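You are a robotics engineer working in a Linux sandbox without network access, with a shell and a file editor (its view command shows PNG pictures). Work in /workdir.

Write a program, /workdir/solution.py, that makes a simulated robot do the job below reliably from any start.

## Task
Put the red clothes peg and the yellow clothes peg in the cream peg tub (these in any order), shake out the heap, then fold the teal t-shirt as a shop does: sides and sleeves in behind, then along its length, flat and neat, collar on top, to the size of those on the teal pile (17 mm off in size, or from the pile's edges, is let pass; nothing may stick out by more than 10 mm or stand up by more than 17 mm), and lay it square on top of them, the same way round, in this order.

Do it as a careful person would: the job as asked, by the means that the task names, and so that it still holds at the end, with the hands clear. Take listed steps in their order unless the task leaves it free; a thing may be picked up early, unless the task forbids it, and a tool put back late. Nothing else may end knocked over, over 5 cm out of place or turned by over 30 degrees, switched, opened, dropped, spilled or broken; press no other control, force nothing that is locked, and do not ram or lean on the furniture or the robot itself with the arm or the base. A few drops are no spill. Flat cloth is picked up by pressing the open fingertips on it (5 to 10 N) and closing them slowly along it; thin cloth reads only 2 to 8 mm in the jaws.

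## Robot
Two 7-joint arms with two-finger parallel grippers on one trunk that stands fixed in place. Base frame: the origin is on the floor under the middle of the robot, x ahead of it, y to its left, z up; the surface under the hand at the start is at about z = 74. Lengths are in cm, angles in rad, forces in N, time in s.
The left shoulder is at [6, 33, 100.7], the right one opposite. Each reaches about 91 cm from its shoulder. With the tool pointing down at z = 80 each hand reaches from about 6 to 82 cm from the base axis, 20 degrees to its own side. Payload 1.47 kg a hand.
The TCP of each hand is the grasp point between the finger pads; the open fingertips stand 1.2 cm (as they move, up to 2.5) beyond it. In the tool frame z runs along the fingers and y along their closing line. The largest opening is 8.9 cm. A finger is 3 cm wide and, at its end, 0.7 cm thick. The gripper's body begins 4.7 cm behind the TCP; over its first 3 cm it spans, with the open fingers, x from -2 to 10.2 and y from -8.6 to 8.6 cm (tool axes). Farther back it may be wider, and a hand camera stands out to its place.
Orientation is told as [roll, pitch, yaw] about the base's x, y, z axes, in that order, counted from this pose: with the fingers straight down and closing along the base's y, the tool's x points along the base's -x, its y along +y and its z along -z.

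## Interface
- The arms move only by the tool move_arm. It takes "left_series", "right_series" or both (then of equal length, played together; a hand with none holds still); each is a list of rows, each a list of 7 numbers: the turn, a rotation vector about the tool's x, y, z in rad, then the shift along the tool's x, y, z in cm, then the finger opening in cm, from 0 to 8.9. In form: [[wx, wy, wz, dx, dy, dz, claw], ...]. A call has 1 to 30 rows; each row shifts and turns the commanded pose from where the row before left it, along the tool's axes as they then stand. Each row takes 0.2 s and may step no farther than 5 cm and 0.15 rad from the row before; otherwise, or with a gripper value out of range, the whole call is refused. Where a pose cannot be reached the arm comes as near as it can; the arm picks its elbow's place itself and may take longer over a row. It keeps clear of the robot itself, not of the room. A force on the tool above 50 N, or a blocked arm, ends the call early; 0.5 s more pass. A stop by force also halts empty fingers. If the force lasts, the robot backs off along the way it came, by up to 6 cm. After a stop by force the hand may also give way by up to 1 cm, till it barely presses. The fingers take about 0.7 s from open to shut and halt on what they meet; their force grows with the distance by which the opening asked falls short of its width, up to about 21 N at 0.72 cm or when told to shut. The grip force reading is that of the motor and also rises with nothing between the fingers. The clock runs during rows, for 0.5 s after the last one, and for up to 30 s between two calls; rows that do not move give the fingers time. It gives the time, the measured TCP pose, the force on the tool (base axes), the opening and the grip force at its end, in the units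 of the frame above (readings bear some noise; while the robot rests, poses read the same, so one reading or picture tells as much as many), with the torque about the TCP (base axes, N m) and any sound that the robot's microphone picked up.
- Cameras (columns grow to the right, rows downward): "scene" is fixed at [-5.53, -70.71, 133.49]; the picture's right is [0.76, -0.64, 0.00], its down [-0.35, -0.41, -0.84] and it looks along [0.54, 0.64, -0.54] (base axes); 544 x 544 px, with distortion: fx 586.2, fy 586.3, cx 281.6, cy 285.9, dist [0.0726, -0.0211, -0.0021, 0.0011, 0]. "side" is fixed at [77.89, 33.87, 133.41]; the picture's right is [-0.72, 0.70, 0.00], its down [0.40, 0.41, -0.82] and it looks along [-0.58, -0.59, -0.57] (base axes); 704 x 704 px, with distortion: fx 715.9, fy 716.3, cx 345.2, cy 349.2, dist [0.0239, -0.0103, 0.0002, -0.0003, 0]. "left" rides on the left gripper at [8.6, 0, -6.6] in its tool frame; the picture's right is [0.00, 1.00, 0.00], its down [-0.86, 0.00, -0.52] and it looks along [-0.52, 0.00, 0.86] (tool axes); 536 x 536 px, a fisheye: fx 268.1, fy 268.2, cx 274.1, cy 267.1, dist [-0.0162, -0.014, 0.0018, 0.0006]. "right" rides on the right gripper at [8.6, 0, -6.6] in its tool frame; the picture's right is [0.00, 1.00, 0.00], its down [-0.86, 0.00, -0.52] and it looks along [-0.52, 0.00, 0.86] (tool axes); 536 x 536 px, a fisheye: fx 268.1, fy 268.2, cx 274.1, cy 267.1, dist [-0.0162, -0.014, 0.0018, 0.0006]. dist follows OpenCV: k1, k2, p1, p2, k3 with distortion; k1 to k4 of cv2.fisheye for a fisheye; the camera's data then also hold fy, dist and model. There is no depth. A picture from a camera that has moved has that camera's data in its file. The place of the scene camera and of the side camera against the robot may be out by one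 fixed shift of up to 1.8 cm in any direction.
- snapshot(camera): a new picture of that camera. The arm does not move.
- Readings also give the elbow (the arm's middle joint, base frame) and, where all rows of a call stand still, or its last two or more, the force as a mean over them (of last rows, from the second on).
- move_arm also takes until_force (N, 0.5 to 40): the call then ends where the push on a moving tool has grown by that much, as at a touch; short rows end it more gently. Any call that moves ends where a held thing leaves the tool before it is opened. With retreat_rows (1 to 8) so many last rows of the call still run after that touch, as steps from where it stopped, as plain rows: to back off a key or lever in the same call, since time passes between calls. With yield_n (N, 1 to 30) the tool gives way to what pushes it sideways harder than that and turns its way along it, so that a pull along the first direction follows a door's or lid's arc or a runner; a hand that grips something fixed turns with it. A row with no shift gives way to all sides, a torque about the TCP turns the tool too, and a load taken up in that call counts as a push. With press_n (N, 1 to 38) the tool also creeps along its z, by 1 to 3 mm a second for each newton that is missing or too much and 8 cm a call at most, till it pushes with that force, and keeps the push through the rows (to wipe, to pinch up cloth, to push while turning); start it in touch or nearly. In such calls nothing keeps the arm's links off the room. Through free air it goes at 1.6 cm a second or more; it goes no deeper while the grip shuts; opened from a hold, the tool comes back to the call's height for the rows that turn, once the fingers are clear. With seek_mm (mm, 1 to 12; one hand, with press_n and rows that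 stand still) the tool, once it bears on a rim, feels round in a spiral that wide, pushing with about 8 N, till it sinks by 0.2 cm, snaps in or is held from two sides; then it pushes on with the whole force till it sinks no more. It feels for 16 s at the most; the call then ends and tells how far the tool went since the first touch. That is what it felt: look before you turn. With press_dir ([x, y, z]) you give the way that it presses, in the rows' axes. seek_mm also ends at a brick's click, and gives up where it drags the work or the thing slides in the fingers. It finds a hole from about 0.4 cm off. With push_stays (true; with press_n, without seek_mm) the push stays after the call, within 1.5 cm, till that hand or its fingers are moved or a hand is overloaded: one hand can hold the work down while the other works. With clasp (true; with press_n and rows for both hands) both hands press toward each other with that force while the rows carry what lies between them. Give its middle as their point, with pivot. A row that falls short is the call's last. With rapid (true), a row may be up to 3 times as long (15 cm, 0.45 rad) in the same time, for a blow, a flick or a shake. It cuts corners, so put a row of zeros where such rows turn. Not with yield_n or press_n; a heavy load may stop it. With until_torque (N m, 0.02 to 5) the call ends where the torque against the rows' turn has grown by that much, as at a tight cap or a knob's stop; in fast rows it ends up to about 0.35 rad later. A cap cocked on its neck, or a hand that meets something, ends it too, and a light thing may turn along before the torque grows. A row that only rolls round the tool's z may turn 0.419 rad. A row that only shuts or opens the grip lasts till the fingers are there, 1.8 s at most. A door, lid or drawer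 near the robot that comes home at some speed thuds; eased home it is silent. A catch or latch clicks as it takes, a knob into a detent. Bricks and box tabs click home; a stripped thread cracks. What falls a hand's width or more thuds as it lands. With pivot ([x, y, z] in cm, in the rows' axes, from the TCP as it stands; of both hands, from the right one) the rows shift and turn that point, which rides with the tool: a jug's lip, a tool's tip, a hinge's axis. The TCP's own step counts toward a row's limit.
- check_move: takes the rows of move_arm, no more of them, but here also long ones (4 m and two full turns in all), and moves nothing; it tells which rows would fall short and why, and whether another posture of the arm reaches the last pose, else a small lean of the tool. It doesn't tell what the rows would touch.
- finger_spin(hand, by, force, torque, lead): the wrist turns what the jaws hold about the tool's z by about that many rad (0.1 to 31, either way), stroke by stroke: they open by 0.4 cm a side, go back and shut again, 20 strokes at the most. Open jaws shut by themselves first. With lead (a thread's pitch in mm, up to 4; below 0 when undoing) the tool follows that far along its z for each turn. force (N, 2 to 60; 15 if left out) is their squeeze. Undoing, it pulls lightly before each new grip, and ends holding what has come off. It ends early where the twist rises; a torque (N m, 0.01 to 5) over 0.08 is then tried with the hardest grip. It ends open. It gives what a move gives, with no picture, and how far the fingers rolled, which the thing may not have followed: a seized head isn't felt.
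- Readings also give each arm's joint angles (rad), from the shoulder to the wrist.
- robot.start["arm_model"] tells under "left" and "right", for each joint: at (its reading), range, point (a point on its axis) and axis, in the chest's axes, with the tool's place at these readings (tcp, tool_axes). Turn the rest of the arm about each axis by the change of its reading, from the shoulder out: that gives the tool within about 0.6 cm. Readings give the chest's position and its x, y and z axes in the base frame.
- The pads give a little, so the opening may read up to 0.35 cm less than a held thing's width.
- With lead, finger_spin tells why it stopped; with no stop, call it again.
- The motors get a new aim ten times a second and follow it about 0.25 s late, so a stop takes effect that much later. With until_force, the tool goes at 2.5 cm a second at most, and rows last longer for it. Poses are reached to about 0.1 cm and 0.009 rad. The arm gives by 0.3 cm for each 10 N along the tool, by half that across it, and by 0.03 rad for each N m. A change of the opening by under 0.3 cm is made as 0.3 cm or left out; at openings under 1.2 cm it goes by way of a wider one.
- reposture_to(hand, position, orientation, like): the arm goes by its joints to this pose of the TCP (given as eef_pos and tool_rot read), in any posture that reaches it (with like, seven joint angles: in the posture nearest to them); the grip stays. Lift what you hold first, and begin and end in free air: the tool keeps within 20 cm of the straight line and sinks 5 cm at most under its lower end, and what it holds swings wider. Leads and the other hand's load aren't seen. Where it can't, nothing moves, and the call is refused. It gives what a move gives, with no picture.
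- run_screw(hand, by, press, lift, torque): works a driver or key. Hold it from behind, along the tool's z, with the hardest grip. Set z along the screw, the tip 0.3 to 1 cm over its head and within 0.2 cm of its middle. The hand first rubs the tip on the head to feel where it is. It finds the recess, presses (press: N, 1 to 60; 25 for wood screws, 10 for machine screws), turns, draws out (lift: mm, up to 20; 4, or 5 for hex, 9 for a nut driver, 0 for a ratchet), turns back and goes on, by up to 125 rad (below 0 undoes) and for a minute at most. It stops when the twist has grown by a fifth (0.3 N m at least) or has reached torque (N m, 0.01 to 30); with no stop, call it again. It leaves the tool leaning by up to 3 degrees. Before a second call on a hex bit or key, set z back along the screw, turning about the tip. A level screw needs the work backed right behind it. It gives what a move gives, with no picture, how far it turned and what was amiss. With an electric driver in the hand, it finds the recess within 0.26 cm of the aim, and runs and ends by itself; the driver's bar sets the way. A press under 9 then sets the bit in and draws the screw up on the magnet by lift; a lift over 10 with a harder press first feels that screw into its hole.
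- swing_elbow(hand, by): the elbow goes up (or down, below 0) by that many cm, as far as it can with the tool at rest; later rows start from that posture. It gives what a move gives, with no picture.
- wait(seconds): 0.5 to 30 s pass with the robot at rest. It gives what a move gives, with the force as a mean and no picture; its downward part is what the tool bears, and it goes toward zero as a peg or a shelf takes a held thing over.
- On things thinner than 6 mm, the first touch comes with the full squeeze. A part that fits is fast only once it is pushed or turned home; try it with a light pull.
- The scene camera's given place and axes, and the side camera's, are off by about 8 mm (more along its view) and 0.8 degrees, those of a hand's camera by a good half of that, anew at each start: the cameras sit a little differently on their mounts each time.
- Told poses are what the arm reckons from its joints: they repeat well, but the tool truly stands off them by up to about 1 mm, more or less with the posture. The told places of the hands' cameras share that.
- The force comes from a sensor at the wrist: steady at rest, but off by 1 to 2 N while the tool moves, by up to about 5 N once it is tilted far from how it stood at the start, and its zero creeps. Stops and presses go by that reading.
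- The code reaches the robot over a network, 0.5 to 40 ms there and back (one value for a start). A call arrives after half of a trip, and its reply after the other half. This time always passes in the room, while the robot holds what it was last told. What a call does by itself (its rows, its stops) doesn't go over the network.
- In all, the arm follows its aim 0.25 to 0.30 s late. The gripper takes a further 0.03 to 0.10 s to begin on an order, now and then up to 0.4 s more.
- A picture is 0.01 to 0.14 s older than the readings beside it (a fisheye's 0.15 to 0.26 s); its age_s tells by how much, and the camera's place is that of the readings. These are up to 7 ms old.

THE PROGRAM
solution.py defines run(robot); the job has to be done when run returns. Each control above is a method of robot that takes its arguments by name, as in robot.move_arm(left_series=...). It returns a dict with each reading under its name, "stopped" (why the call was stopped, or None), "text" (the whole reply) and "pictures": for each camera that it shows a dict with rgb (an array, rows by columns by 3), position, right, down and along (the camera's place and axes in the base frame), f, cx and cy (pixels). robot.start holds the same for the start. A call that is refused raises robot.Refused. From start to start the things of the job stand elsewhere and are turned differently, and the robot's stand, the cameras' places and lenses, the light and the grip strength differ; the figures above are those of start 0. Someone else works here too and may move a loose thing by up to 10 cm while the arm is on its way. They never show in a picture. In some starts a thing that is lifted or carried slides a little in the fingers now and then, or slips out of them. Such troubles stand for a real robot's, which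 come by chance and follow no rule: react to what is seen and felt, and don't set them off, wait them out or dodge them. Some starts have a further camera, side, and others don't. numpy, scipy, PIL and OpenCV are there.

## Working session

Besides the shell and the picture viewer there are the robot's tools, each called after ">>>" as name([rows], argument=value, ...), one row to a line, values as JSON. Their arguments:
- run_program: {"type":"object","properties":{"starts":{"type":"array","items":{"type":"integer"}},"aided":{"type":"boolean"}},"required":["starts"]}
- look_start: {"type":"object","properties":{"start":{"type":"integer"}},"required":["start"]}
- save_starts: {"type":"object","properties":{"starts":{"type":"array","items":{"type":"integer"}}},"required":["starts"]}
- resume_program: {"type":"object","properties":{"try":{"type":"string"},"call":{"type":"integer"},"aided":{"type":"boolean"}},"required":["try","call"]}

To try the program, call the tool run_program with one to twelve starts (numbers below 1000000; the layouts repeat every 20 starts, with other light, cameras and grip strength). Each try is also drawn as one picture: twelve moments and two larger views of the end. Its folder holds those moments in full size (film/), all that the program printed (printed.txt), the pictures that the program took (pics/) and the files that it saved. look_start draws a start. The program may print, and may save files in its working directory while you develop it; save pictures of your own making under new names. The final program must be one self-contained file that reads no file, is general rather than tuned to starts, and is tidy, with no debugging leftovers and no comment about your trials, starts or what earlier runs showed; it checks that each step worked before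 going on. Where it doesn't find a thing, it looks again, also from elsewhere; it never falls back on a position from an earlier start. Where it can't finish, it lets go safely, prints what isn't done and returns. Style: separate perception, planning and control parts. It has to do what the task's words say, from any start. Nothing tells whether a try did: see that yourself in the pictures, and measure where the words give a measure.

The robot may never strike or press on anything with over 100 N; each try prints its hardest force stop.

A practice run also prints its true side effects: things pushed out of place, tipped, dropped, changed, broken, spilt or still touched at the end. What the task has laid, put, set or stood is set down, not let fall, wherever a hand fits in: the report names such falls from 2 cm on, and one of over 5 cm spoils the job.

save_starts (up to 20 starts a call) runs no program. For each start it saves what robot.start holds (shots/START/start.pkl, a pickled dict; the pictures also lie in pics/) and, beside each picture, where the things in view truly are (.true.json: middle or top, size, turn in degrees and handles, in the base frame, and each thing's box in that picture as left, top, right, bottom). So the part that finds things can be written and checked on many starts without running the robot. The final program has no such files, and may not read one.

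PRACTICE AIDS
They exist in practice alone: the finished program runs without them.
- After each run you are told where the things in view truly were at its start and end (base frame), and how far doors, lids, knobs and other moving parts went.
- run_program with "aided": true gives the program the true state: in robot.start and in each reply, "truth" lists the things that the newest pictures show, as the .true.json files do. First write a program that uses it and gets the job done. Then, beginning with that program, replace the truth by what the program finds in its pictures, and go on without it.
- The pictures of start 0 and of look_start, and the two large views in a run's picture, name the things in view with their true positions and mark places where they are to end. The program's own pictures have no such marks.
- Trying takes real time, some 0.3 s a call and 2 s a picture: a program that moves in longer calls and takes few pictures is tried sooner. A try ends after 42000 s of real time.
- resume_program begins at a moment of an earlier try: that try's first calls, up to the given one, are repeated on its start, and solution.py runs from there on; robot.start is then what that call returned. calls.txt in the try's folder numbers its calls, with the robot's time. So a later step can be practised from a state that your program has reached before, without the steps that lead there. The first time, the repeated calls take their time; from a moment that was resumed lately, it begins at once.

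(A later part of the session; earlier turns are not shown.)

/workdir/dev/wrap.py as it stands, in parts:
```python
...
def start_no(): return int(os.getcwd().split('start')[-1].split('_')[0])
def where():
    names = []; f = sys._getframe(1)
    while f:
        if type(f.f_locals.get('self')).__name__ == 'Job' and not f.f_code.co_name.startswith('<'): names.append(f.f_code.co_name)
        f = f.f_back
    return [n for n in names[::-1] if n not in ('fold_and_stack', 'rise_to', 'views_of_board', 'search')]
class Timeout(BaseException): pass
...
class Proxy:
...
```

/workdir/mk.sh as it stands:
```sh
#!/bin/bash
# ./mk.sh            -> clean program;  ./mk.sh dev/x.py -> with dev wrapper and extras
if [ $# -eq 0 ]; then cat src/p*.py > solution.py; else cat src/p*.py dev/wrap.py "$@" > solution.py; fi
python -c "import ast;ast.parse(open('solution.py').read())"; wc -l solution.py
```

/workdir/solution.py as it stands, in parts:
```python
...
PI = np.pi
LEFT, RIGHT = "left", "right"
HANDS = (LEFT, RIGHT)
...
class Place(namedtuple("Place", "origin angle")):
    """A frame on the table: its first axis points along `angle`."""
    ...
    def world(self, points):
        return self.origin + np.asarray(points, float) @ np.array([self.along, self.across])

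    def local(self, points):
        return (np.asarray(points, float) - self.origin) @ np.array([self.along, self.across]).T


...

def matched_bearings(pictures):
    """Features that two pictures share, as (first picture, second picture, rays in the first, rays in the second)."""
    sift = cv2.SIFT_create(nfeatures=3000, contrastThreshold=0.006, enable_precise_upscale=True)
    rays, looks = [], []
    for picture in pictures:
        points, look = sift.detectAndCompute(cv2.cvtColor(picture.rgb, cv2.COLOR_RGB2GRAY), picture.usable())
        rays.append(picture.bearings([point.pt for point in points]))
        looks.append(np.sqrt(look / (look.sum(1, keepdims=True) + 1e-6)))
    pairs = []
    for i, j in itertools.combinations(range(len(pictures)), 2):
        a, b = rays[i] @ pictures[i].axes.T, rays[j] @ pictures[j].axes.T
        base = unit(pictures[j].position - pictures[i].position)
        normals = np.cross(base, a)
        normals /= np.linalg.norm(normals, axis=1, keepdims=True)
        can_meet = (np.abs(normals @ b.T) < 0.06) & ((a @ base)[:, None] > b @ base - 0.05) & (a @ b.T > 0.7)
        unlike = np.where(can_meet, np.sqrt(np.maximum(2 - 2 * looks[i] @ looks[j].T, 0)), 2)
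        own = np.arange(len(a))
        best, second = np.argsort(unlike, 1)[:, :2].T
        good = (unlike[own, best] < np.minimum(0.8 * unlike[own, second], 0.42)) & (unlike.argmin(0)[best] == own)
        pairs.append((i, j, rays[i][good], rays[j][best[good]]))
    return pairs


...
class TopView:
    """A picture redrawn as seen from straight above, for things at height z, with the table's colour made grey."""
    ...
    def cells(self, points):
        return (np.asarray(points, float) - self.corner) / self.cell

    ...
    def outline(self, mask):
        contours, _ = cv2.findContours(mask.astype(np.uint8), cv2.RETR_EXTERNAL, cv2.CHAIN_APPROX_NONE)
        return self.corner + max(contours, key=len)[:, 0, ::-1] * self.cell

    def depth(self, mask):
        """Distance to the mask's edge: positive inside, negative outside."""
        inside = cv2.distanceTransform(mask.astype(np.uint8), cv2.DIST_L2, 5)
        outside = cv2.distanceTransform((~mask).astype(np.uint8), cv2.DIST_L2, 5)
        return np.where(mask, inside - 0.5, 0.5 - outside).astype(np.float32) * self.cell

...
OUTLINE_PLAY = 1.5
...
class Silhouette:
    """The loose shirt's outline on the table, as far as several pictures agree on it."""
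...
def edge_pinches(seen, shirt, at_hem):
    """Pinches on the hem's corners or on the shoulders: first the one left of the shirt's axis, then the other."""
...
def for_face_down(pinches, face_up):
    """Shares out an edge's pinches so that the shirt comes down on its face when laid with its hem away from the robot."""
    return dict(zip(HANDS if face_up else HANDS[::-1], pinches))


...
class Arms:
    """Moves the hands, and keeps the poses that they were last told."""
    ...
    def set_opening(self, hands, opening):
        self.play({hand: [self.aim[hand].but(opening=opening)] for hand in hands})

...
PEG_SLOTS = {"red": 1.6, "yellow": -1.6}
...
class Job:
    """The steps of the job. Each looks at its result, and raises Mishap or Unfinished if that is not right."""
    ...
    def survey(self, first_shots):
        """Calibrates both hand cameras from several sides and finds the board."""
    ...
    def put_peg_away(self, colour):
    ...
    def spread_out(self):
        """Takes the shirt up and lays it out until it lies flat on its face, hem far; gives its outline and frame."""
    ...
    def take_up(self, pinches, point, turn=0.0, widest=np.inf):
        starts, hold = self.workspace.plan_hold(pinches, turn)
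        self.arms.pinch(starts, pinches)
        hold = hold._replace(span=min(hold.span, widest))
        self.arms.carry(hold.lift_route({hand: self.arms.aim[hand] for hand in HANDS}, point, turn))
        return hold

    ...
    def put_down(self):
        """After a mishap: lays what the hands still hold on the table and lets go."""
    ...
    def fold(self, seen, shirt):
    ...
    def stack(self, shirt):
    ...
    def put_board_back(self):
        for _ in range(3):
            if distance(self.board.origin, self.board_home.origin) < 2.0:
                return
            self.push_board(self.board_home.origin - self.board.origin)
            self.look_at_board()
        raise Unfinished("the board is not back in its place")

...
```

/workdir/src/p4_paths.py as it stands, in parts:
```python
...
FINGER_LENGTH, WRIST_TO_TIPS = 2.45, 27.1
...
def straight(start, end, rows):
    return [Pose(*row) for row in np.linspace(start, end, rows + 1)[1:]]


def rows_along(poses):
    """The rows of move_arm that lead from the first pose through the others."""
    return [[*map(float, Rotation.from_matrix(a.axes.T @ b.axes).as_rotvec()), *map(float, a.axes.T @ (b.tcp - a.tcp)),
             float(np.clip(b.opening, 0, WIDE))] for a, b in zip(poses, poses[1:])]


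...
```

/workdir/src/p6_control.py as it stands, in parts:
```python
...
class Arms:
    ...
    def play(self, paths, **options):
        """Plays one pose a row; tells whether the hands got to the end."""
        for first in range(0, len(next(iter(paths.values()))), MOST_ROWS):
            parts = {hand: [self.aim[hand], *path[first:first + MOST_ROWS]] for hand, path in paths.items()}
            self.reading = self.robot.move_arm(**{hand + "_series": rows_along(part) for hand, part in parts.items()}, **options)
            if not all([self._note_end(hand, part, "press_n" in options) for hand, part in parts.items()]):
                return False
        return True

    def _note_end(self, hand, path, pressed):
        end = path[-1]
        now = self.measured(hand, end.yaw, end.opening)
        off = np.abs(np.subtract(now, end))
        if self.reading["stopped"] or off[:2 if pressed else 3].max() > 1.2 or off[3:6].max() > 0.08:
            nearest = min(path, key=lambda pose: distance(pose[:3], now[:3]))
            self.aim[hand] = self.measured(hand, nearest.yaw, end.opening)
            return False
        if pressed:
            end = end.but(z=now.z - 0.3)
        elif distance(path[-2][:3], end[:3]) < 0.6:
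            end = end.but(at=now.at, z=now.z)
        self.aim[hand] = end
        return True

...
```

```bash
cd /workdir; cat > dev/dry.py <<'E'

def fake(job, kind, place, printed=False):
    half = [(0, 15.9), (26.5, 16), (25.5, 18.5), (32, 22.5), (40.3, 12.5), (43.5, 5.3), (42.3, 2.7)]
    poly = np.array(half + [(42, 0)] + [(v, -u) for v, u in half[::-1]], np.float32)
    s = Silhouette.__new__(Silhouette); v = TopView.__new__(TopView); v.cell = .15; v.corner = np.array([12., -42.])
    x, y = np.meshgrid(np.arange(12, 84, .15), np.arange(-42, 42, .15), indexing='ij'); v.points = np.stack([x, y], -1)
    m = np.zeros(x.shape, np.uint8); cv2.fillPoly(m, [np.round(v.cells(place.world(poly))[:, ::-1]).astype(np.int32)], 1); m = m > 0
    a, c = np.moveaxis(place.local(v.points), -1, 0)
    m &= {'flat': a > -9, 'flap': a < 31, 'short': a < 22, 'f1': c > -9.3, 'f2': abs(c) < 9.3, 'packet': (abs(c) < 9.3) & (a > 21.8), 'rope': abs(c) < 4}[kind]
    s.view = v; s.outline = v.outline(m); s.points = v.points[m]; s.field = np.clip(v.depth(m) / OUTLINE_PLAY, -1, 1)
    s.printed = v.points[m & (abs(a - 27) < 3) & (abs(c) < 5) & printed]
    return s
_look = Job.look_at_shirt
SCRIPT = []
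def _fake_look(self):
    _look(self); kind, x, dy, a, pr = SCRIPT.pop(0)
    return fake(self, kind, Place(np.array([x, self.workspace.lane + dy]), a), pr)
Job.look_at_shirt = _fake_look
Arms.holding = lambda s: [h for h in HANDS if s.aim[h].opening == 0]
Proxy.outside = lambda s, t: None
_pp = packet_pinches
packet_pinches = lambda p: {h: q._replace(floor=83) for h, q in _pp(p).items()}
_play = Arms.play
def _dry_play(s, paths, **o):
    if 'press_n' in o and s.aim[LEFT].z > 80: o.pop('press_n')
    return _play(s, paths, **o)
Arms.play = _dry_play
def script(k):
    A = [('flap', 62, 0, PI, False)]; B = [('flap', 62, 0, PI, True), ('short', 47, 5, -PI / 2, True)]
    T = [('flat', 68.7, 0, PI, False), ('flat', 67.6, 0, PI, False), ('f1', 67.6, 0, PI, False), ('f2', 67.6, 0, PI, False), ('packet', 67.6, 0, PI, False), ('packet', 67.6, 0, PI, False)]
    return [A + T, B + T, [('rope', 69, 0, PI + .1, False)] + A + T[:2], [('rope', 32, 25, -PI / 2, False), ('flap', 50, 12, -2., False)] + T[:2]][k % 4]
def main(p):
    job = Job(p); job.survey(p.start['pictures']); k = ORDER.index(start_no())
    for c in PEG_SLOTS: job.put_peg_away(c) if k < 6 else None
    SCRIPT[:] = script(k)
    seen, shirt = job.spread_out()
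    if SCRIPT:
        job.fold(seen, shirt)
        try: job.stack(shirt)
        finally: job.put_board_back()
    else:
        h = HANDS[k % 2]; job.take_up(for_face_down(edge_pinches(seen, shirt, True), False), (30, 0, 118))
        job.arms.set_opening([h], 3); job.put_down(); _look(job)
ORDER = [0, 1, 2, 3, 18, 13, 14, 15, 10, 9, 16, 8]
E
cat > dev/mock.py <<'E'
import os,sys,pickle,numpy as np
from scipy.spatial.transform import Rotation as R
src=open('/workdir/solution.py').read()
class Refused(Exception): pass
class Mock:
    Refused=Refused
    def __init__(s):
        s.start=pickle.load(open('/workdir/shots/0/start.pkl','rb')); s.r={k:v for k,v in s.start.items() if k!='pictures'}; s.r['stopped']=None; s.r['text']=''
        s.pic={h:pickle.load(open(f'/workdir/runs/011_start0/v_t4_right.pkl' if h=='right' else '/workdir/runs/007_start0/v_flat_left.pkl','rb')) for h in ('left','right')}
        s.pic['right']=pickle.load(open('/workdir/runs/008_start1/v_b0_right.pkl','rb'))
    def move_arm(s,**k):
        D=np.diag([-1.,1,-1]); s.r=dict(s.r)
        for h in ('left','right'):
            rows=k.get(h+'_series')
            if rows is None: continue
            assert 1<=len(rows)<=30
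            A=R.from_euler('xyz',s.r[h+'_tool_rot']).as_matrix()@D; p=np.array(s.r[h+'_eef_pos'])
            m=3 if k.get('rapid') else 1
            for r in rows:
                if np.linalg.norm(r[:3])>.15*m or np.linalg.norm(r[3:6])>5*m or not 0<=r[6]<=8.9: raise Refused(str(np.round(r,2)))
                p=p+A@r[3:6]; A=A@R.from_rotvec(r[:3]).as_matrix()
            s.r[h+'_eef_pos']=p.tolist(); s.r[h+'_tool_rot']=R.from_matrix(A@D).as_euler('xyz').tolist(); s.r[h+'_finger_gap']=round(max(r[6],.3),2)
        s.r['time']=round(s.r['time']+.2*len(rows or k['left_series'])+.5,1)
        return s.r
    def snapshot(s,camera): return dict(s.r,pictures={camera:s.pic[camera]})
for n in sys.argv[1:]:
    os.makedirs(f'/tmp/mock_start{n}',exist_ok=True); os.chdir(f'/tmp/mock_start{n}')
    g={}; exec(compile(src,'solution.py','exec'),g); g['calibrate_mount']=lambda s:np.zeros(6)
    g['run'](Mock())
E
./mk.sh dev/dry.py; python dev/mock.py 0 1 2 3; cut -c1-200 /tmp/mock_start1/log.txt | grep -v snap
```

```text
1321 solution.py
 = where()
                          ~~~~~~~~~~~~^^^^^
  File "/workdir/dev/mock.py", line 20, in move_arm
    if np.linalg.norm(r[:3])>.15*m or np.linalg.norm(r[3:6])>5*m or not 0<=r[6]<=8.9: raise Refused(str(np.round(r,2)))
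                                                                                      ^^^^^^^^^^^^^^^^^^^^^^^^^^^^^^^^^
Refused: [ 0.13  0.27  0.04 -0.65 -0.89 -0.14  2.5 ]

 = where()
                          ~~~~~~~~~~~~^^^^^
  File "/workdir/dev/mock.py", line 20, in move_arm
    if np.linalg.norm(r[:3])>.15*m or np.linalg.norm(r[3:6])>5*m or not 0<=r[6]<=8.9: raise Refused(str(np.round(r,2)))
                                                                                      ^^^^^^^^^^^^^^^^^^^^^^^^^^^^^^^^^
Refused: [ 0.13  0.27  0.04 -0.65 -0.89 -0.14  2.5 ]

^^^^^^^^^
  File "solution.py", line 1238, in move_arm
    if s.job and s.job.arms.holding() and any(r[h + '_finger_gap'] > .08 for h in hs) and 'peg' not in ''.join(w) and 'press_n' not in k: s.outside(w[-1])
                                                                                                                                                    ~^^^^
IndexError: list index out of range

^^^^^^^^^
  File "solution.py", line 1238, in move_arm
    if s.job and s.job.arms.holding() and any(r[h + '_finger_gap'] > .08 for h in hs) and 'peg' not in ''.join(w) and 'press_n' not in k: s.outside(w[-1])
                                                                                                                                                    ~^^^^
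IndexError: list index out of range

#1 t=2.1 rt=0 n=8 survey L[45.0, 3.6, 101.4] F[0.0, 0.0, 0.0] g8.9 R[44.0, -44.4, 101.4] F[0.0, 0.0, 0.0] g8.9  
#4 t=4.2 rt=0 n=8 survey L[44.4, -0.0, 109.4] F[0.0, 0.0, 0.0] g8.9 R[43.4, -48.0, 109.4] F[0.0, 0.0, 0.0] g8.9  
#7 t=5.3 rt=0 n=3 survey L[42.6, 5.0, 98.1] F[0.0, 0.0, 0.0] g8.9 R[41.6, -43.0, 98.1] F[0.0, 0.0, 0.0] g8.9  
#10 t=7.8 rt=0 n=10 survey L[43.7, -1.5, 104.4] F[0.0, 0.0, 0.0] g8.9 R[42.7, -49.5, 104.4] F[0.0, 0.0, 0.0] g8.9  
#13 t=9.7 rt=0 n=7 survey/look_at_board L[42.0, 18.0, 112.0] F[0.0, 0.0, 0.0] g8.9 R[41.4, -48.0, 105.4] F[0.0, 0.0, 0.0] g8.9  
   > find_board Place(origin=array([ 41.39, -48.78]), angle=np.float64(-0.1487321401256876))
#15 t=10.8 rt=0 n=3 put_peg_away L[42.0, 18.0, 112.0] F[0.0, 0.0, 0.0] g8.9 R[38.8, -48.8, 105.4] F[0.0, 0.0, 0.0] g8.9  
#17 t=11.9 rt=0 n=3 put_peg_away L[42.0, 18.0, 112.0] F[0.0, 0.0, 0.0] g8.9 R[38.8, -48.8, 105.4] F[0.0, 0.0, 0.0] g8.9  
#19 t=13.6 rt=0 n=6 _fake_look/look_at_shirt L[45.0, 13.0, 112.0] F[0.0, 0.0, 0.0] g8.9 R[45.0, -13.0, 112.0] F[0.0, 0.0, 0.0] g8.9  
   > fit ('HEM', 0.95)
   > fit ('TOP', 0.82)
   > lying (array([62.01, -1.95]), np.float64(-0.0), (True, False, np.True_))
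   > plan_edge_hold ('turn', 'lane', -2.0, [array([59.75, 12.25]), array([ 59.75, -16.15])])
#22 t=15.9 rt=0 n=9 turn_round/take_up L[61.5, 12.2, 77.0] F[0.0, 0.0, 0.0] g3.4 R[61.5, -16.2, 77.0] F[0.0, 0.0, 0.0] g3.4  
#23 t=17.8 rt=0 n=7 turn_round/take_up L[60.0, 12.3, 77.0] F[0.0, 0.0, 0.0] g0.3 R[60.0, -16.1, 77.0] F[0.0, 0.0, 0.0] g0.3 press_n=6  
#24 t=21.5 rt=0 n=16 turn_round/take_up L[32.8, -14.0, 116.8] F[0.0, 0.0, 0.0] g0.3 R[61.0, -14.1, 116.7] F[0.0, 0.0, 0.0] g0.3  
#25 t=24.6 rt=0 n=13 spread_out/turn_round L[32.8, 1.0, 77.6] F[0.0, 0.0, 0.0] g0.3 R[61.2, 1.0, 77.4] F[0.0, 0.0, 0.0] g0.3  
#26 t=26.7 rt=0 n=8 spread_out/turn_round L[32.8, 6.2, 85.6] F[0.0, 0.0, 0.0] g2.5 R[61.2, 6.2, 85.2] F[0.0, 0.0, 0.0] g2.5  
#27 t=28.4 rt=0 n=6 _fake_look/look_at_shirt L[45.0, 11.0, 112.2] F[0.0, 0.0, 0.0] g8.9 R[45.0, -15.0, 112.0] F[0.0, 0.0, 0.0] g8.9  
   > fit ('HEM', 0.95)
#30 t=30.3 rt=0 n=7 lay_by_hem/take_up L[61.2, 2.5, 77.3] F[0.0, 0.0, 0.0] g3.4 R[32.8, 2.5, 77.0] F[0.0, 0.0, 0.0] g3.4  
#31 t=32.2 rt=0 n=7 lay_by_hem/take_up L[61.1, 1.0, 77.3] F[0.0, 0.0, 0.0] g0.3 R[32.7, 1.0, 77.0] F[0.0, 0.0, 0.0] g0.3 press_n=6  
#32 t=36.3 rt=0 n=18 lay_by_hem/take_up L[16.0, 12.2, 121.4] F[0.0, 0.0, 0.0] g0.3 R[16.0, -16.2, 121.4] F[0.0, 0.0, 0.0] g0.3  
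#33 t=40.4 rt=0 n=18 turn_round/lay_by_hem L[66.5, 12.2, 77.6] F[0.0, 0.0, 0.0] g0.3 R[66.5, -16.2, 77.4] F[0.0, 0.0, 0.0] g0.3  
#34 t=42.5 rt=0 n=8 turn_round/lay_by_hem L[71.7, 12.2, 85.6] F[0.0, 0.0, 0.0] g2.5 R[71.8, -16.2, 85.2] F[0.0, 0.0, 0.0] g2.5  
#35 t=44.8 rt=0 n=9 _fake_look/look_at_shirt L[45.0, 11.0, 112.2] F[0.0, 0.0, 0.0] g8.9 R[45.0, -15.0, 112.0] F[0.0, 0.0, 0.0] g8.9  
   > fit ('HEM', 0.95)
   > fit ('TOP', 0.95)
   > lying (array([68.76, -1.95]), 0.0, (True, True, np.False_))
   > plan_edge_hold ('shoulders', 'lane', -2.0, [array([ 29.65, -13.45]), array([29.65,  9.55])])
#38 t=47.1 rt=0 n=9 lay_by_shoulders/take_up L[27.9, 9.5, 77.3] F[0.0, 0.0, 0.0] g3.4 R[28.0, -13.5, 77.0] F[0.0, 0.0, 0.0] g3.4  
#39 t=49.0 rt=0 n=7 lay_by_shoulders/take_up L[29.4, 9.5, 77.3] F[0.0, 0.0, 0.0] g0.3 R[29.5, -13.4, 77.0] F[0.0, 0.0, 0.0] g0.3 press_n=6  
#40 t=52.9 rt=0 n=17 lay_by_shoulders/take_up L[72.4, 9.9, 118.5] F[0.0, 0.0, 0.0] g0.3 R[72.5, -13.8, 118.5] F[0.0, 0.0, 0.0] g0.3  
#41 t=56.8 rt=0 n=17 spread_out/lay_by_shoulders L[28.8, 9.5, 77.6] F[0.0, 0.0, 0.0] g0.3 R[28.8, -13.5, 77.6] F[0.0, 0.0, 0.0] g0.3  
#42 t=58.9 rt=0 n=8 spread_out/lay_by_shoulders L[23.5, 9.5, 85.6] F[0.0, 0.0, 0.0] g2.5 R[23.6, -13.5, 85.6] F[0.0, 0.0, 0.0] g2.5  
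#43 t=61.2 rt=0 n=9 _fake_look/look_at_shirt L[45.0, 11.0, 112.2] F[0.0, 0.0, 0.0] g8.9 R[45.0, -15.0, 112.2] F[0.0, 0.0, 0.0] g8.9  
   > fit ('HEM', 0.95)
   > fit ('TOP', 0.95)
   > lying (array([67.65, -1.95]), 0.001, (True, True, np.False_))
#46 t=63.3 rt=0 n=8 fold/fold_over L[65.9, 13.8, 77.3] F[0.0, 0.0, 0.0] g3.0 R[35.6, 19.9, 77.3] F[0.0, 0.0, 0.0] g3.0  
#47 t=65.2 rt=0 n=7 fold/fold_over L[65.9, 12.5, 77.3] F[0.0, 0.0, 0.0] g0.3 R[35.5, 18.5, 77.3] F[0.0, 0.0, 0.0] g0.3 press_n=6  
#48 t=67.9 rt=0 n=11 fold/fold_over L[66.0, 3.4, 77.8] F[0.0, 0.0, 0.0] g0.3 R[35.6, -2.1, 78.0] F[0.0, 0.0, 0.0] g0.3  
#49 t=70.0 rt=0 n=8 fold/fold_over L[66.0, -2.8, 85.6] F[0.0, 0.0, 0.0] g2.5 R[35.6, -8.3, 85.6] F[0.0, 0.0, 0.0] g2.5  
#50 t=71.7 rt=0 n=6 _fake_look/look_at_shirt L[45.0, 11.0, 112.0] F[0.0, 0.0, 0.0] g8.9 R[45.0, -15.0, 112.0] F[0.0, 0.0, 0.0] g8.9  
#53 t=73.8 rt=0 n=8 fold/fold_over L[35.5, -23.8, 77.0] F[0.0, 0.0, 0.0] g3.0 R[66.0, -17.6, 77.0] F[0.0, 0.0, 0.0] g3.0  
#54 t=75.7 rt=0 n=7 fold/fold_over L[35.5, -22.5, 77.0] F[0.0, 0.0, 0.0] g0.3 R[65.9, -16.3, 77.0] F[0.0, 0.0, 0.0] g0.3 press_n=6  
#55 t=78.4 rt=0 n=11 fold/fold_over L[35.5, -0.5, 78.0] F[0.0, 0.0, 0.0] g0.3 R[65.9, -6.5, 77.7] F[0.0, 0.0, 0.0] g0.3  
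#56 t=80.5 rt=0 n=8 fold/fold_over L[35.5, 4.4, 86.2] F[0.0, 0.0, 0.0] g2.5 R[65.9, -1.1, 85.6] F[0.0, 0.0, 0.0] g2.5  
#57 t=82.2 rt=0 n=6 _fake_look/look_at_shirt L[45.0, 11.0, 112.0] F[0.0, 0.0, 0.0] g8.9 R[45.0, -15.0, 112.0] F[0.0, 0.0, 0.0] g8.9  
#60 t=84.5 rt=0 n=9 fold/fold_over L[67.2, 4.5, 77.0] F[0.0, 0.0, 0.0] g3.2 R[67.3, -8.5, 77.0] F[0.0, 0.0, 0.0] g3.2  
#61 t=86.4 rt=0 n=7 fold/fold_over L[65.8, 4.4, 77.0] F[0.0, 0.0, 0.0] g0.3 R[65.9, -8.5, 77.0] F[0.0, 0.0, 0.0] g0.3 press_n=6  
#62 t=89.9 rt=0 n=15 fold/fold_over L[24.6, 4.5, 78.6] F[0.0, 0.0, 0.0] g0.3 R[24.6, -8.5, 78.6] F[0.0, 0.0, 0.0] g0.3  
#63 t=92.0 rt=0 n=8 fold/fold_over L[19.9, 4.5, 87.2] F[0.0, 0.0, 0.0] g2.5 R[19.9, -8.5, 87.2] F[0.0, 0.0, 0.0] g2.5  
#64 t=94.3 rt=0 n=9 _fake_look/look_at_shirt L[45.0, 11.0, 112.2] F[0.0, 0.0, 0.0] g8.9 R[45.0, -15.0, 112.2] F[0.0, 0.0, 0.0] g8.9  
#67 t=96.0 rt=0 n=6 look_at_pile/look_at_board L[42.0, 18.0, 112.2] F[0.0, 0.0, 0.0] g8.9 R[38.8, -48.8, 105.7] F[0.0, 0.0, 0.0] g8.9  
   > find_board Place(origin=array([ 41.39, -48.78]), angle=np.float64(-0.1487321401256876))
   > find_pile Pile(place=Place(origin=array([ 39.79, -55.3 ]), angle=-0.1265919963319948), length=np.float64(22.59320316875919), width=np.float64(18.71089026106815))
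#69 t=98.7 rt=0 n=11 stack/push_board R[38.3, -69.0, 75.8] F[0.0, 0.0, 0.0] g8.9  
#70 t=101.8 rt=0 n=13 stack/push_board R[43.9, -52.4, 75.8] F[0.0, 0.0, 0.0] g8.9  
#71 t=102.9 rt=0 n=3 stack/push_board R[43.6, -54.4, 91.4] F[0.0, 0.0, 0.0] g8.9  
#72 t=105.2 rt=0 n=9 look_at_pile/look_at_board L[42.0, 18.0, 112.0] F[0.0, 0.0, 0.0] g8.9 R[38.8, -48.8, 105.4] F[0.0, 0.0, 0.0] g8.9  
   > find_board Place(origin=array([ 41.39, -48.78]), angle=np.float64(-0.1487321401256876))
   > find_pile Pile(place=Place(origin=array([ 39.79, -55.3 ]), angle=-0.1265919963319948), length=np.float64(22.59320316875919), width=np.float64(18.71089026106815))
#74 t=106.9 rt=0 n=6 _fake_look/look_at_shirt L[45.0, 11.0, 112.0] F[0.0, 0.0, 0.0] g8.9 R[45.0, -15.0, 112.0] F[0.0, 0.0, 0.0] g8.9  
   > packet_frame (Place(origin=array([45.75, -2.02]), angle=-3.1415960663757767), 'len', array([ 0. , 21.6]), array([ 0. , 21.6]), 'w', array([-9.22,  9.23]), array([-9.22,  9.23]))
#77 t=109.2 rt=0 n=9 stack L[45.5, 4.6, 86.0] F[0.0, 0.0, 0.0] g5.0 R[45.5, -8.6, 86.0] F[0.0, 0.0, 0.0] g5.0  
#78 t=111.1 rt=0 n=7 stack L[43.2, 4.5, 86.0] F[0.0, 0.0, 0.0] g0.3 R[43.2, -8.6, 86.0] F[0.0, 0.0, 0.0] g0.3  
#79 t=113.2 rt=0 n=8 stack L[33.2, 4.5, 114.0] F[0.0, 0.0, 0.0] g0.3 R[33.2, -8.6, 114.0] F[0.0, 0.0, 0.0] g0.3  
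#80 t=118.3 rt=0 n=23 stack L[52.6, -49.0, 103.8] F[0.0, 0.0, 0.0] g0.3 R[50.7, -63.6, 104.1] F[0.0, 0.0, 0.0] g0.3  
#81 t=121.8 rt=0 n=15 stack L[30.1, -46.4, 82.3] F[0.0, 0.0, 0.0] g0.3 R[28.6, -60.8, 82.6] F[0.0, 0.0, 0.0] g0.3  
Traceback (most recent call last):
  File "solution.py", line 1274, in run
    try: main(Proxy(robot))
         ~~~~^^^^^^^^^^^^^^
  File "solution.py", line 1316, in main
    try: job.stack(shirt)
         ~~~~~~~~~^^^^^^^
  File "solution.py", line 1171, in stack
    self.arms.play(leaving_path(hold, pile.place))
    ~~~~~~~~~~~~~~^^^^^^^^^^^^^^^^^^^^^^^^^^^^^^^^
  File "solution.py", line 1303, in _dry_play
    return _play(s, paths, **o)
  File "solution.py", line 859, in play
    self.reading = self.robot.move_arm(**{hand + "_series": rows_along(part) for hand, part in parts.items()}, **options)
                   ~~~~~~~~~~~~~~~~~~~^^^^^^^^^^^^^^^^^^^^^^^^^^^^^^^^^^^^^^^^^^^^^^^^^^^^^^^^^^^^^^^^^^^^^^^^^^^^^^^^^^^
  File "solution.py", line 1233, in move_arm
    t0 = time.time(); r = s.r.move_arm(**k); s.n += 1; w = where()
                          ~~~~~~~~~~~~^^^^^
  File "/workdir/dev/mock.py", line 20, in move_arm
    if np.linalg.norm(r[:3])>.15*m or np.linalg.norm(r[3:6])>5*m or not 0<=r[6]<=8.9: raise Refused(str(np.round(r,2)))
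                                                                                      ^^^^^^^^^^^^^^^^^^^^^^^^^^^^^^^^^
Refused: [ 0.13  0.27  0.04 -0.65 -0.89 -0.14  2.5 ]

END 4
```

```bash
cd /workdir; python - <<'E'
p='src/p4_paths.py'; s=open(p).read()
s=s.replace('''def rows_along(''','''def in_short_steps(paths, most_shift, most_turn):
    """The hands' paths with poses put in wherever a step is too long for one row."""
    steps = np.array([np.diff(path, axis=0) for path in paths.values()])
    turns = np.abs(steps[..., 3]) + np.linalg.norm(steps[..., 4:6], axis=-1)
    shifts = np.linalg.norm(steps[..., :3], axis=-1) + FINGER_LENGTH * turns
    parts = np.maximum(shifts / most_shift, turns / most_turn).max(0).astype(int) + 1
    return {hand: [pose for a, b, rows in zip(path, path[1:], parts) for pose in straight(a, b, rows)]
            for hand, path in paths.items()}


def rows_along(''')
open(p,'w').write(s)
p='src/p6_control.py'; s=open(p).read()
s=s.replace('''        for first in range(0, len(next''','''        scale = 3 if options.get("rapid") else 1
        paths = in_short_steps({hand: [self.aim[hand], *path] for hand, path in paths.items()}, 4.9 * scale, 0.145 * scale)
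        for first in range(0, len(next''').replace("end[:3]) < 0.6:","end[:3]) < 1.6:")
open(p,'w').write(s)
p='dev/wrap.py'; s=open(p).read()
s=s.replace("    return [n for n in names[::-1] if n not in ('fold_and_stack', 'rise_to', 'views_of_board', 'search')]","    return [n for n in names[::-1] if n not in ('fold_and_stack', 'rise_to', 'views_of_board', 'search')] or ['-']")
open(p,'w').write(s)
E
./mk.sh dev/dry.py; python dev/mock.py 0 1 2 3; cut -c1-200 /tmp/mock_start1/log.txt | grep -v snap | tail -12;  cut -c1-200 /tmp/mock_start2/log.txt | grep -v snap | sed -n '10,24p;40,60p'
```

```text
1333 solution.py
#74 t=106.9 rt=0 n=6 _fake_look/look_at_shirt L[45.0, 11.0, 112.0] F[0.0, 0.0, 0.0] g8.9 R[45.0, -15.0, 111.9] F[0.0, 0.0, 0.0] g8.9  
   > packet_frame (Place(origin=array([45.75, -2.02]), angle=-3.1415960663757767), 'len', array([ 0. , 21.6]), array([ 0. , 21.6]), 'w', array([-9.22,  9.23]), array([-9.22,  9.23]))
#77 t=109.2 rt=0 n=9 stack L[45.5, 4.6, 86.0] F[0.0, 0.0, 0.0] g5.0 R[45.5, -8.6, 86.0] F[0.0, 0.0, 0.0] g5.0  
#78 t=111.1 rt=0 n=7 stack L[43.2, 4.5, 86.0] F[0.0, 0.0, 0.0] g0.3 R[43.2, -8.6, 86.0] F[0.0, 0.0, 0.0] g0.3  
#79 t=113.2 rt=0 n=8 stack L[33.2, 4.5, 114.0] F[0.0, 0.0, 0.0] g0.3 R[33.2, -8.6, 114.0] F[0.0, 0.0, 0.0] g0.3  
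#80 t=118.3 rt=0 n=23 stack L[52.6, -49.0, 103.8] F[0.0, 0.0, 0.0] g0.3 R[50.7, -63.6, 104.1] F[0.0, 0.0, 0.0] g0.3  
#81 t=121.8 rt=0 n=15 stack L[30.1, -46.4, 82.3] F[0.0, 0.0, 0.0] g0.3 R[28.6, -60.8, 82.6] F[0.0, 0.0, 0.0] g0.3  
#82 t=123.9 rt=0 n=8 stack L[29.9, -47.0, 93.0] F[0.0, 0.0, 0.0] g5.0 R[28.2, -60.7, 93.0] F[0.0, 0.0, 0.0] g5.0  
#83 t=127.0 rt=0 n=13 look_at_pile/look_at_board L[42.0, 18.0, 112.0] F[0.0, 0.0, 0.0] g8.9 R[38.8, -48.8, 105.4] F[0.0, 0.0, 0.0] g8.9  
   > find_board Place(origin=array([ 41.39, -48.78]), angle=np.float64(-0.1487321401256876))
   > find_pile Pile(place=Place(origin=array([ 39.79, -55.3 ]), angle=-0.1265919963319948), length=np.float64(22.59320316875919), width=np.float64(18.71089026106815))
END 5
   > fit ('HEM', None)
   > fit ('TOP', None)
   > lying None
   > end_pinches (False, [array([26.96, -3.04]), array([68.38, -5.08])])
#22 t=15.5 rt=0 n=7 shake_out/take_up L[27.0, -3.0, 77.0] F[0.0, 0.0, 0.0] g3.2 R[68.4, -5.1, 77.0] F[0.0, 0.0, 0.0] g3.2  
#23 t=17.4 rt=0 n=7 shake_out/take_up L[26.9, -3.0, 77.0] F[0.0, 0.0, 0.0] g0.3 R[68.3, -5.0, 77.0] F[0.0, 0.0, 0.0] g0.3 press_n=6  
#24 t=20.7 rt=0 n=14 shake_out/take_up L[42.0, 13.0, 115.8] F[0.0, 0.0, 0.0] g0.3 R[42.0, -17.0, 115.8] F[0.0, 0.0, 0.0] g0.3  
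#25 t=23.6 rt=0 n=12 spread_out/shake_out L[41.0, 13.0, 115.4] F[0.0, 0.0, 0.0] g0.3 R[41.0, -17.0, 115.4] F[0.0, 0.0, 0.0] g0.3  
#26 t=28.7 rt=0 n=23 spread_out/shake_out L[41.0, 21.0, 115.4] F[0.0, 0.0, 0.0] g0.3 R[41.0, -25.0, 115.4] F[0.0, 0.0, 0.0] g0.3 until_force=3  
#27 t=32.8 rt=0 n=18 spread_out/shake_out L[28.0, 20.5, 78.0] F[0.0, 0.0, 0.0] g0.3 R[28.0, -24.5, 78.0] F[0.0, 0.0, 0.0] g0.3  
#28 t=34.3 rt=0 n=5 spread_out/shake_out L[28.0, 20.5, 86.0] F[0.0, 0.0, 0.0] g3.5 R[28.0, -24.5, 86.0] F[0.0, 0.0, 0.0] g3.5  
#29 t=36.6 rt=0 n=9 _fake_look/look_at_shirt L[45.0, 11.0, 112.0] F[0.0, 0.0, 0.0] g8.9 R[45.0, -15.0, 112.0] F[0.0, 0.0, 0.0] g8.9  
   > fit ('HEM', 0.95)
   > fit ('TOP', 0.82)
   > lying (array([62.01, -1.95]), np.float64(-0.0), (True, False, np.False_))
#44 t=67.3 rt=0 n=8 spread_out/lay_by_shoulders L[23.6, 9.5, 85.2] F[0.0, 0.0, 0.0] g2.5 R[23.6, -13.5, 85.2] F[0.0, 0.0, 0.0] g2.5  
#45 t=69.6 rt=0 n=9 _fake_look/look_at_shirt L[45.0, 11.0, 112.0] F[0.0, 0.0, 0.0] g8.9 R[45.0, -15.0, 112.0] F[0.0, 0.0, 0.0] g8.9  
   > fit ('HEM', 0.95)
   > fit ('TOP', 0.95)
   > lying (array([67.65, -1.95]), 0.001, (True, True, np.False_))
#48 t=71.9 rt=0 n=9 take_up L[67.2, 12.2, 77.0] F[0.0, 0.0, 0.0] g3.4 R[67.2, -16.2, 77.0] F[0.0, 0.0, 0.0] g3.4  
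#49 t=73.8 rt=0 n=7 take_up L[65.7, 12.3, 77.0] F[0.0, 0.0, 0.0] g0.3 R[65.7, -16.1, 77.0] F[0.0, 0.0, 0.0] g0.3 press_n=6  
#50 t=77.5 rt=0 n=16 take_up L[30.0, 14.2, 120.8] F[0.0, 0.0, 0.0] g0.3 R[30.0, -14.2, 120.8] F[0.0, 0.0, 0.0] g0.3  
#51 t=78.2 rt=0 n=1 - L[30.0, 14.2, 120.8] F[0.0, 0.0, 0.0] g3.0  
#52 t=80.3 rt=0 n=8 put_down L[35.0, 42.0, 114.4] F[0.0, 0.0, 0.0] g8.9  
#53 t=82.8 rt=0 n=10 put_down R[61.1, 1.4, 122.2] F[0.0, 0.0, 0.0] g0.3  
#54 t=86.5 rt=0 n=16 put_down R[28.0, -12.0, 78.4] F[0.0, 0.0, 0.0] g0.3  
#55 t=88.0 rt=0 n=5 put_down L[35.0, 42.0, 122.4] F[0.0, 0.0, 0.0] g8.9 R[28.0, -12.0, 86.4] F[0.0, 0.0, 0.0] g3.5  
#56 t=89.7 rt=0 n=6 look_at_shirt L[45.0, 11.0, 112.0] F[0.0, 0.0, 0.0] g8.9 R[45.0, -15.0, 112.0] F[0.0, 0.0, 0.0] g8.9  
END 4
```

```bash
cd /workdir; echo "BUDGET = 1500" >> dev/dry.py; ./mk.sh dev/dry.py
```

```text
1334 solution.py
```

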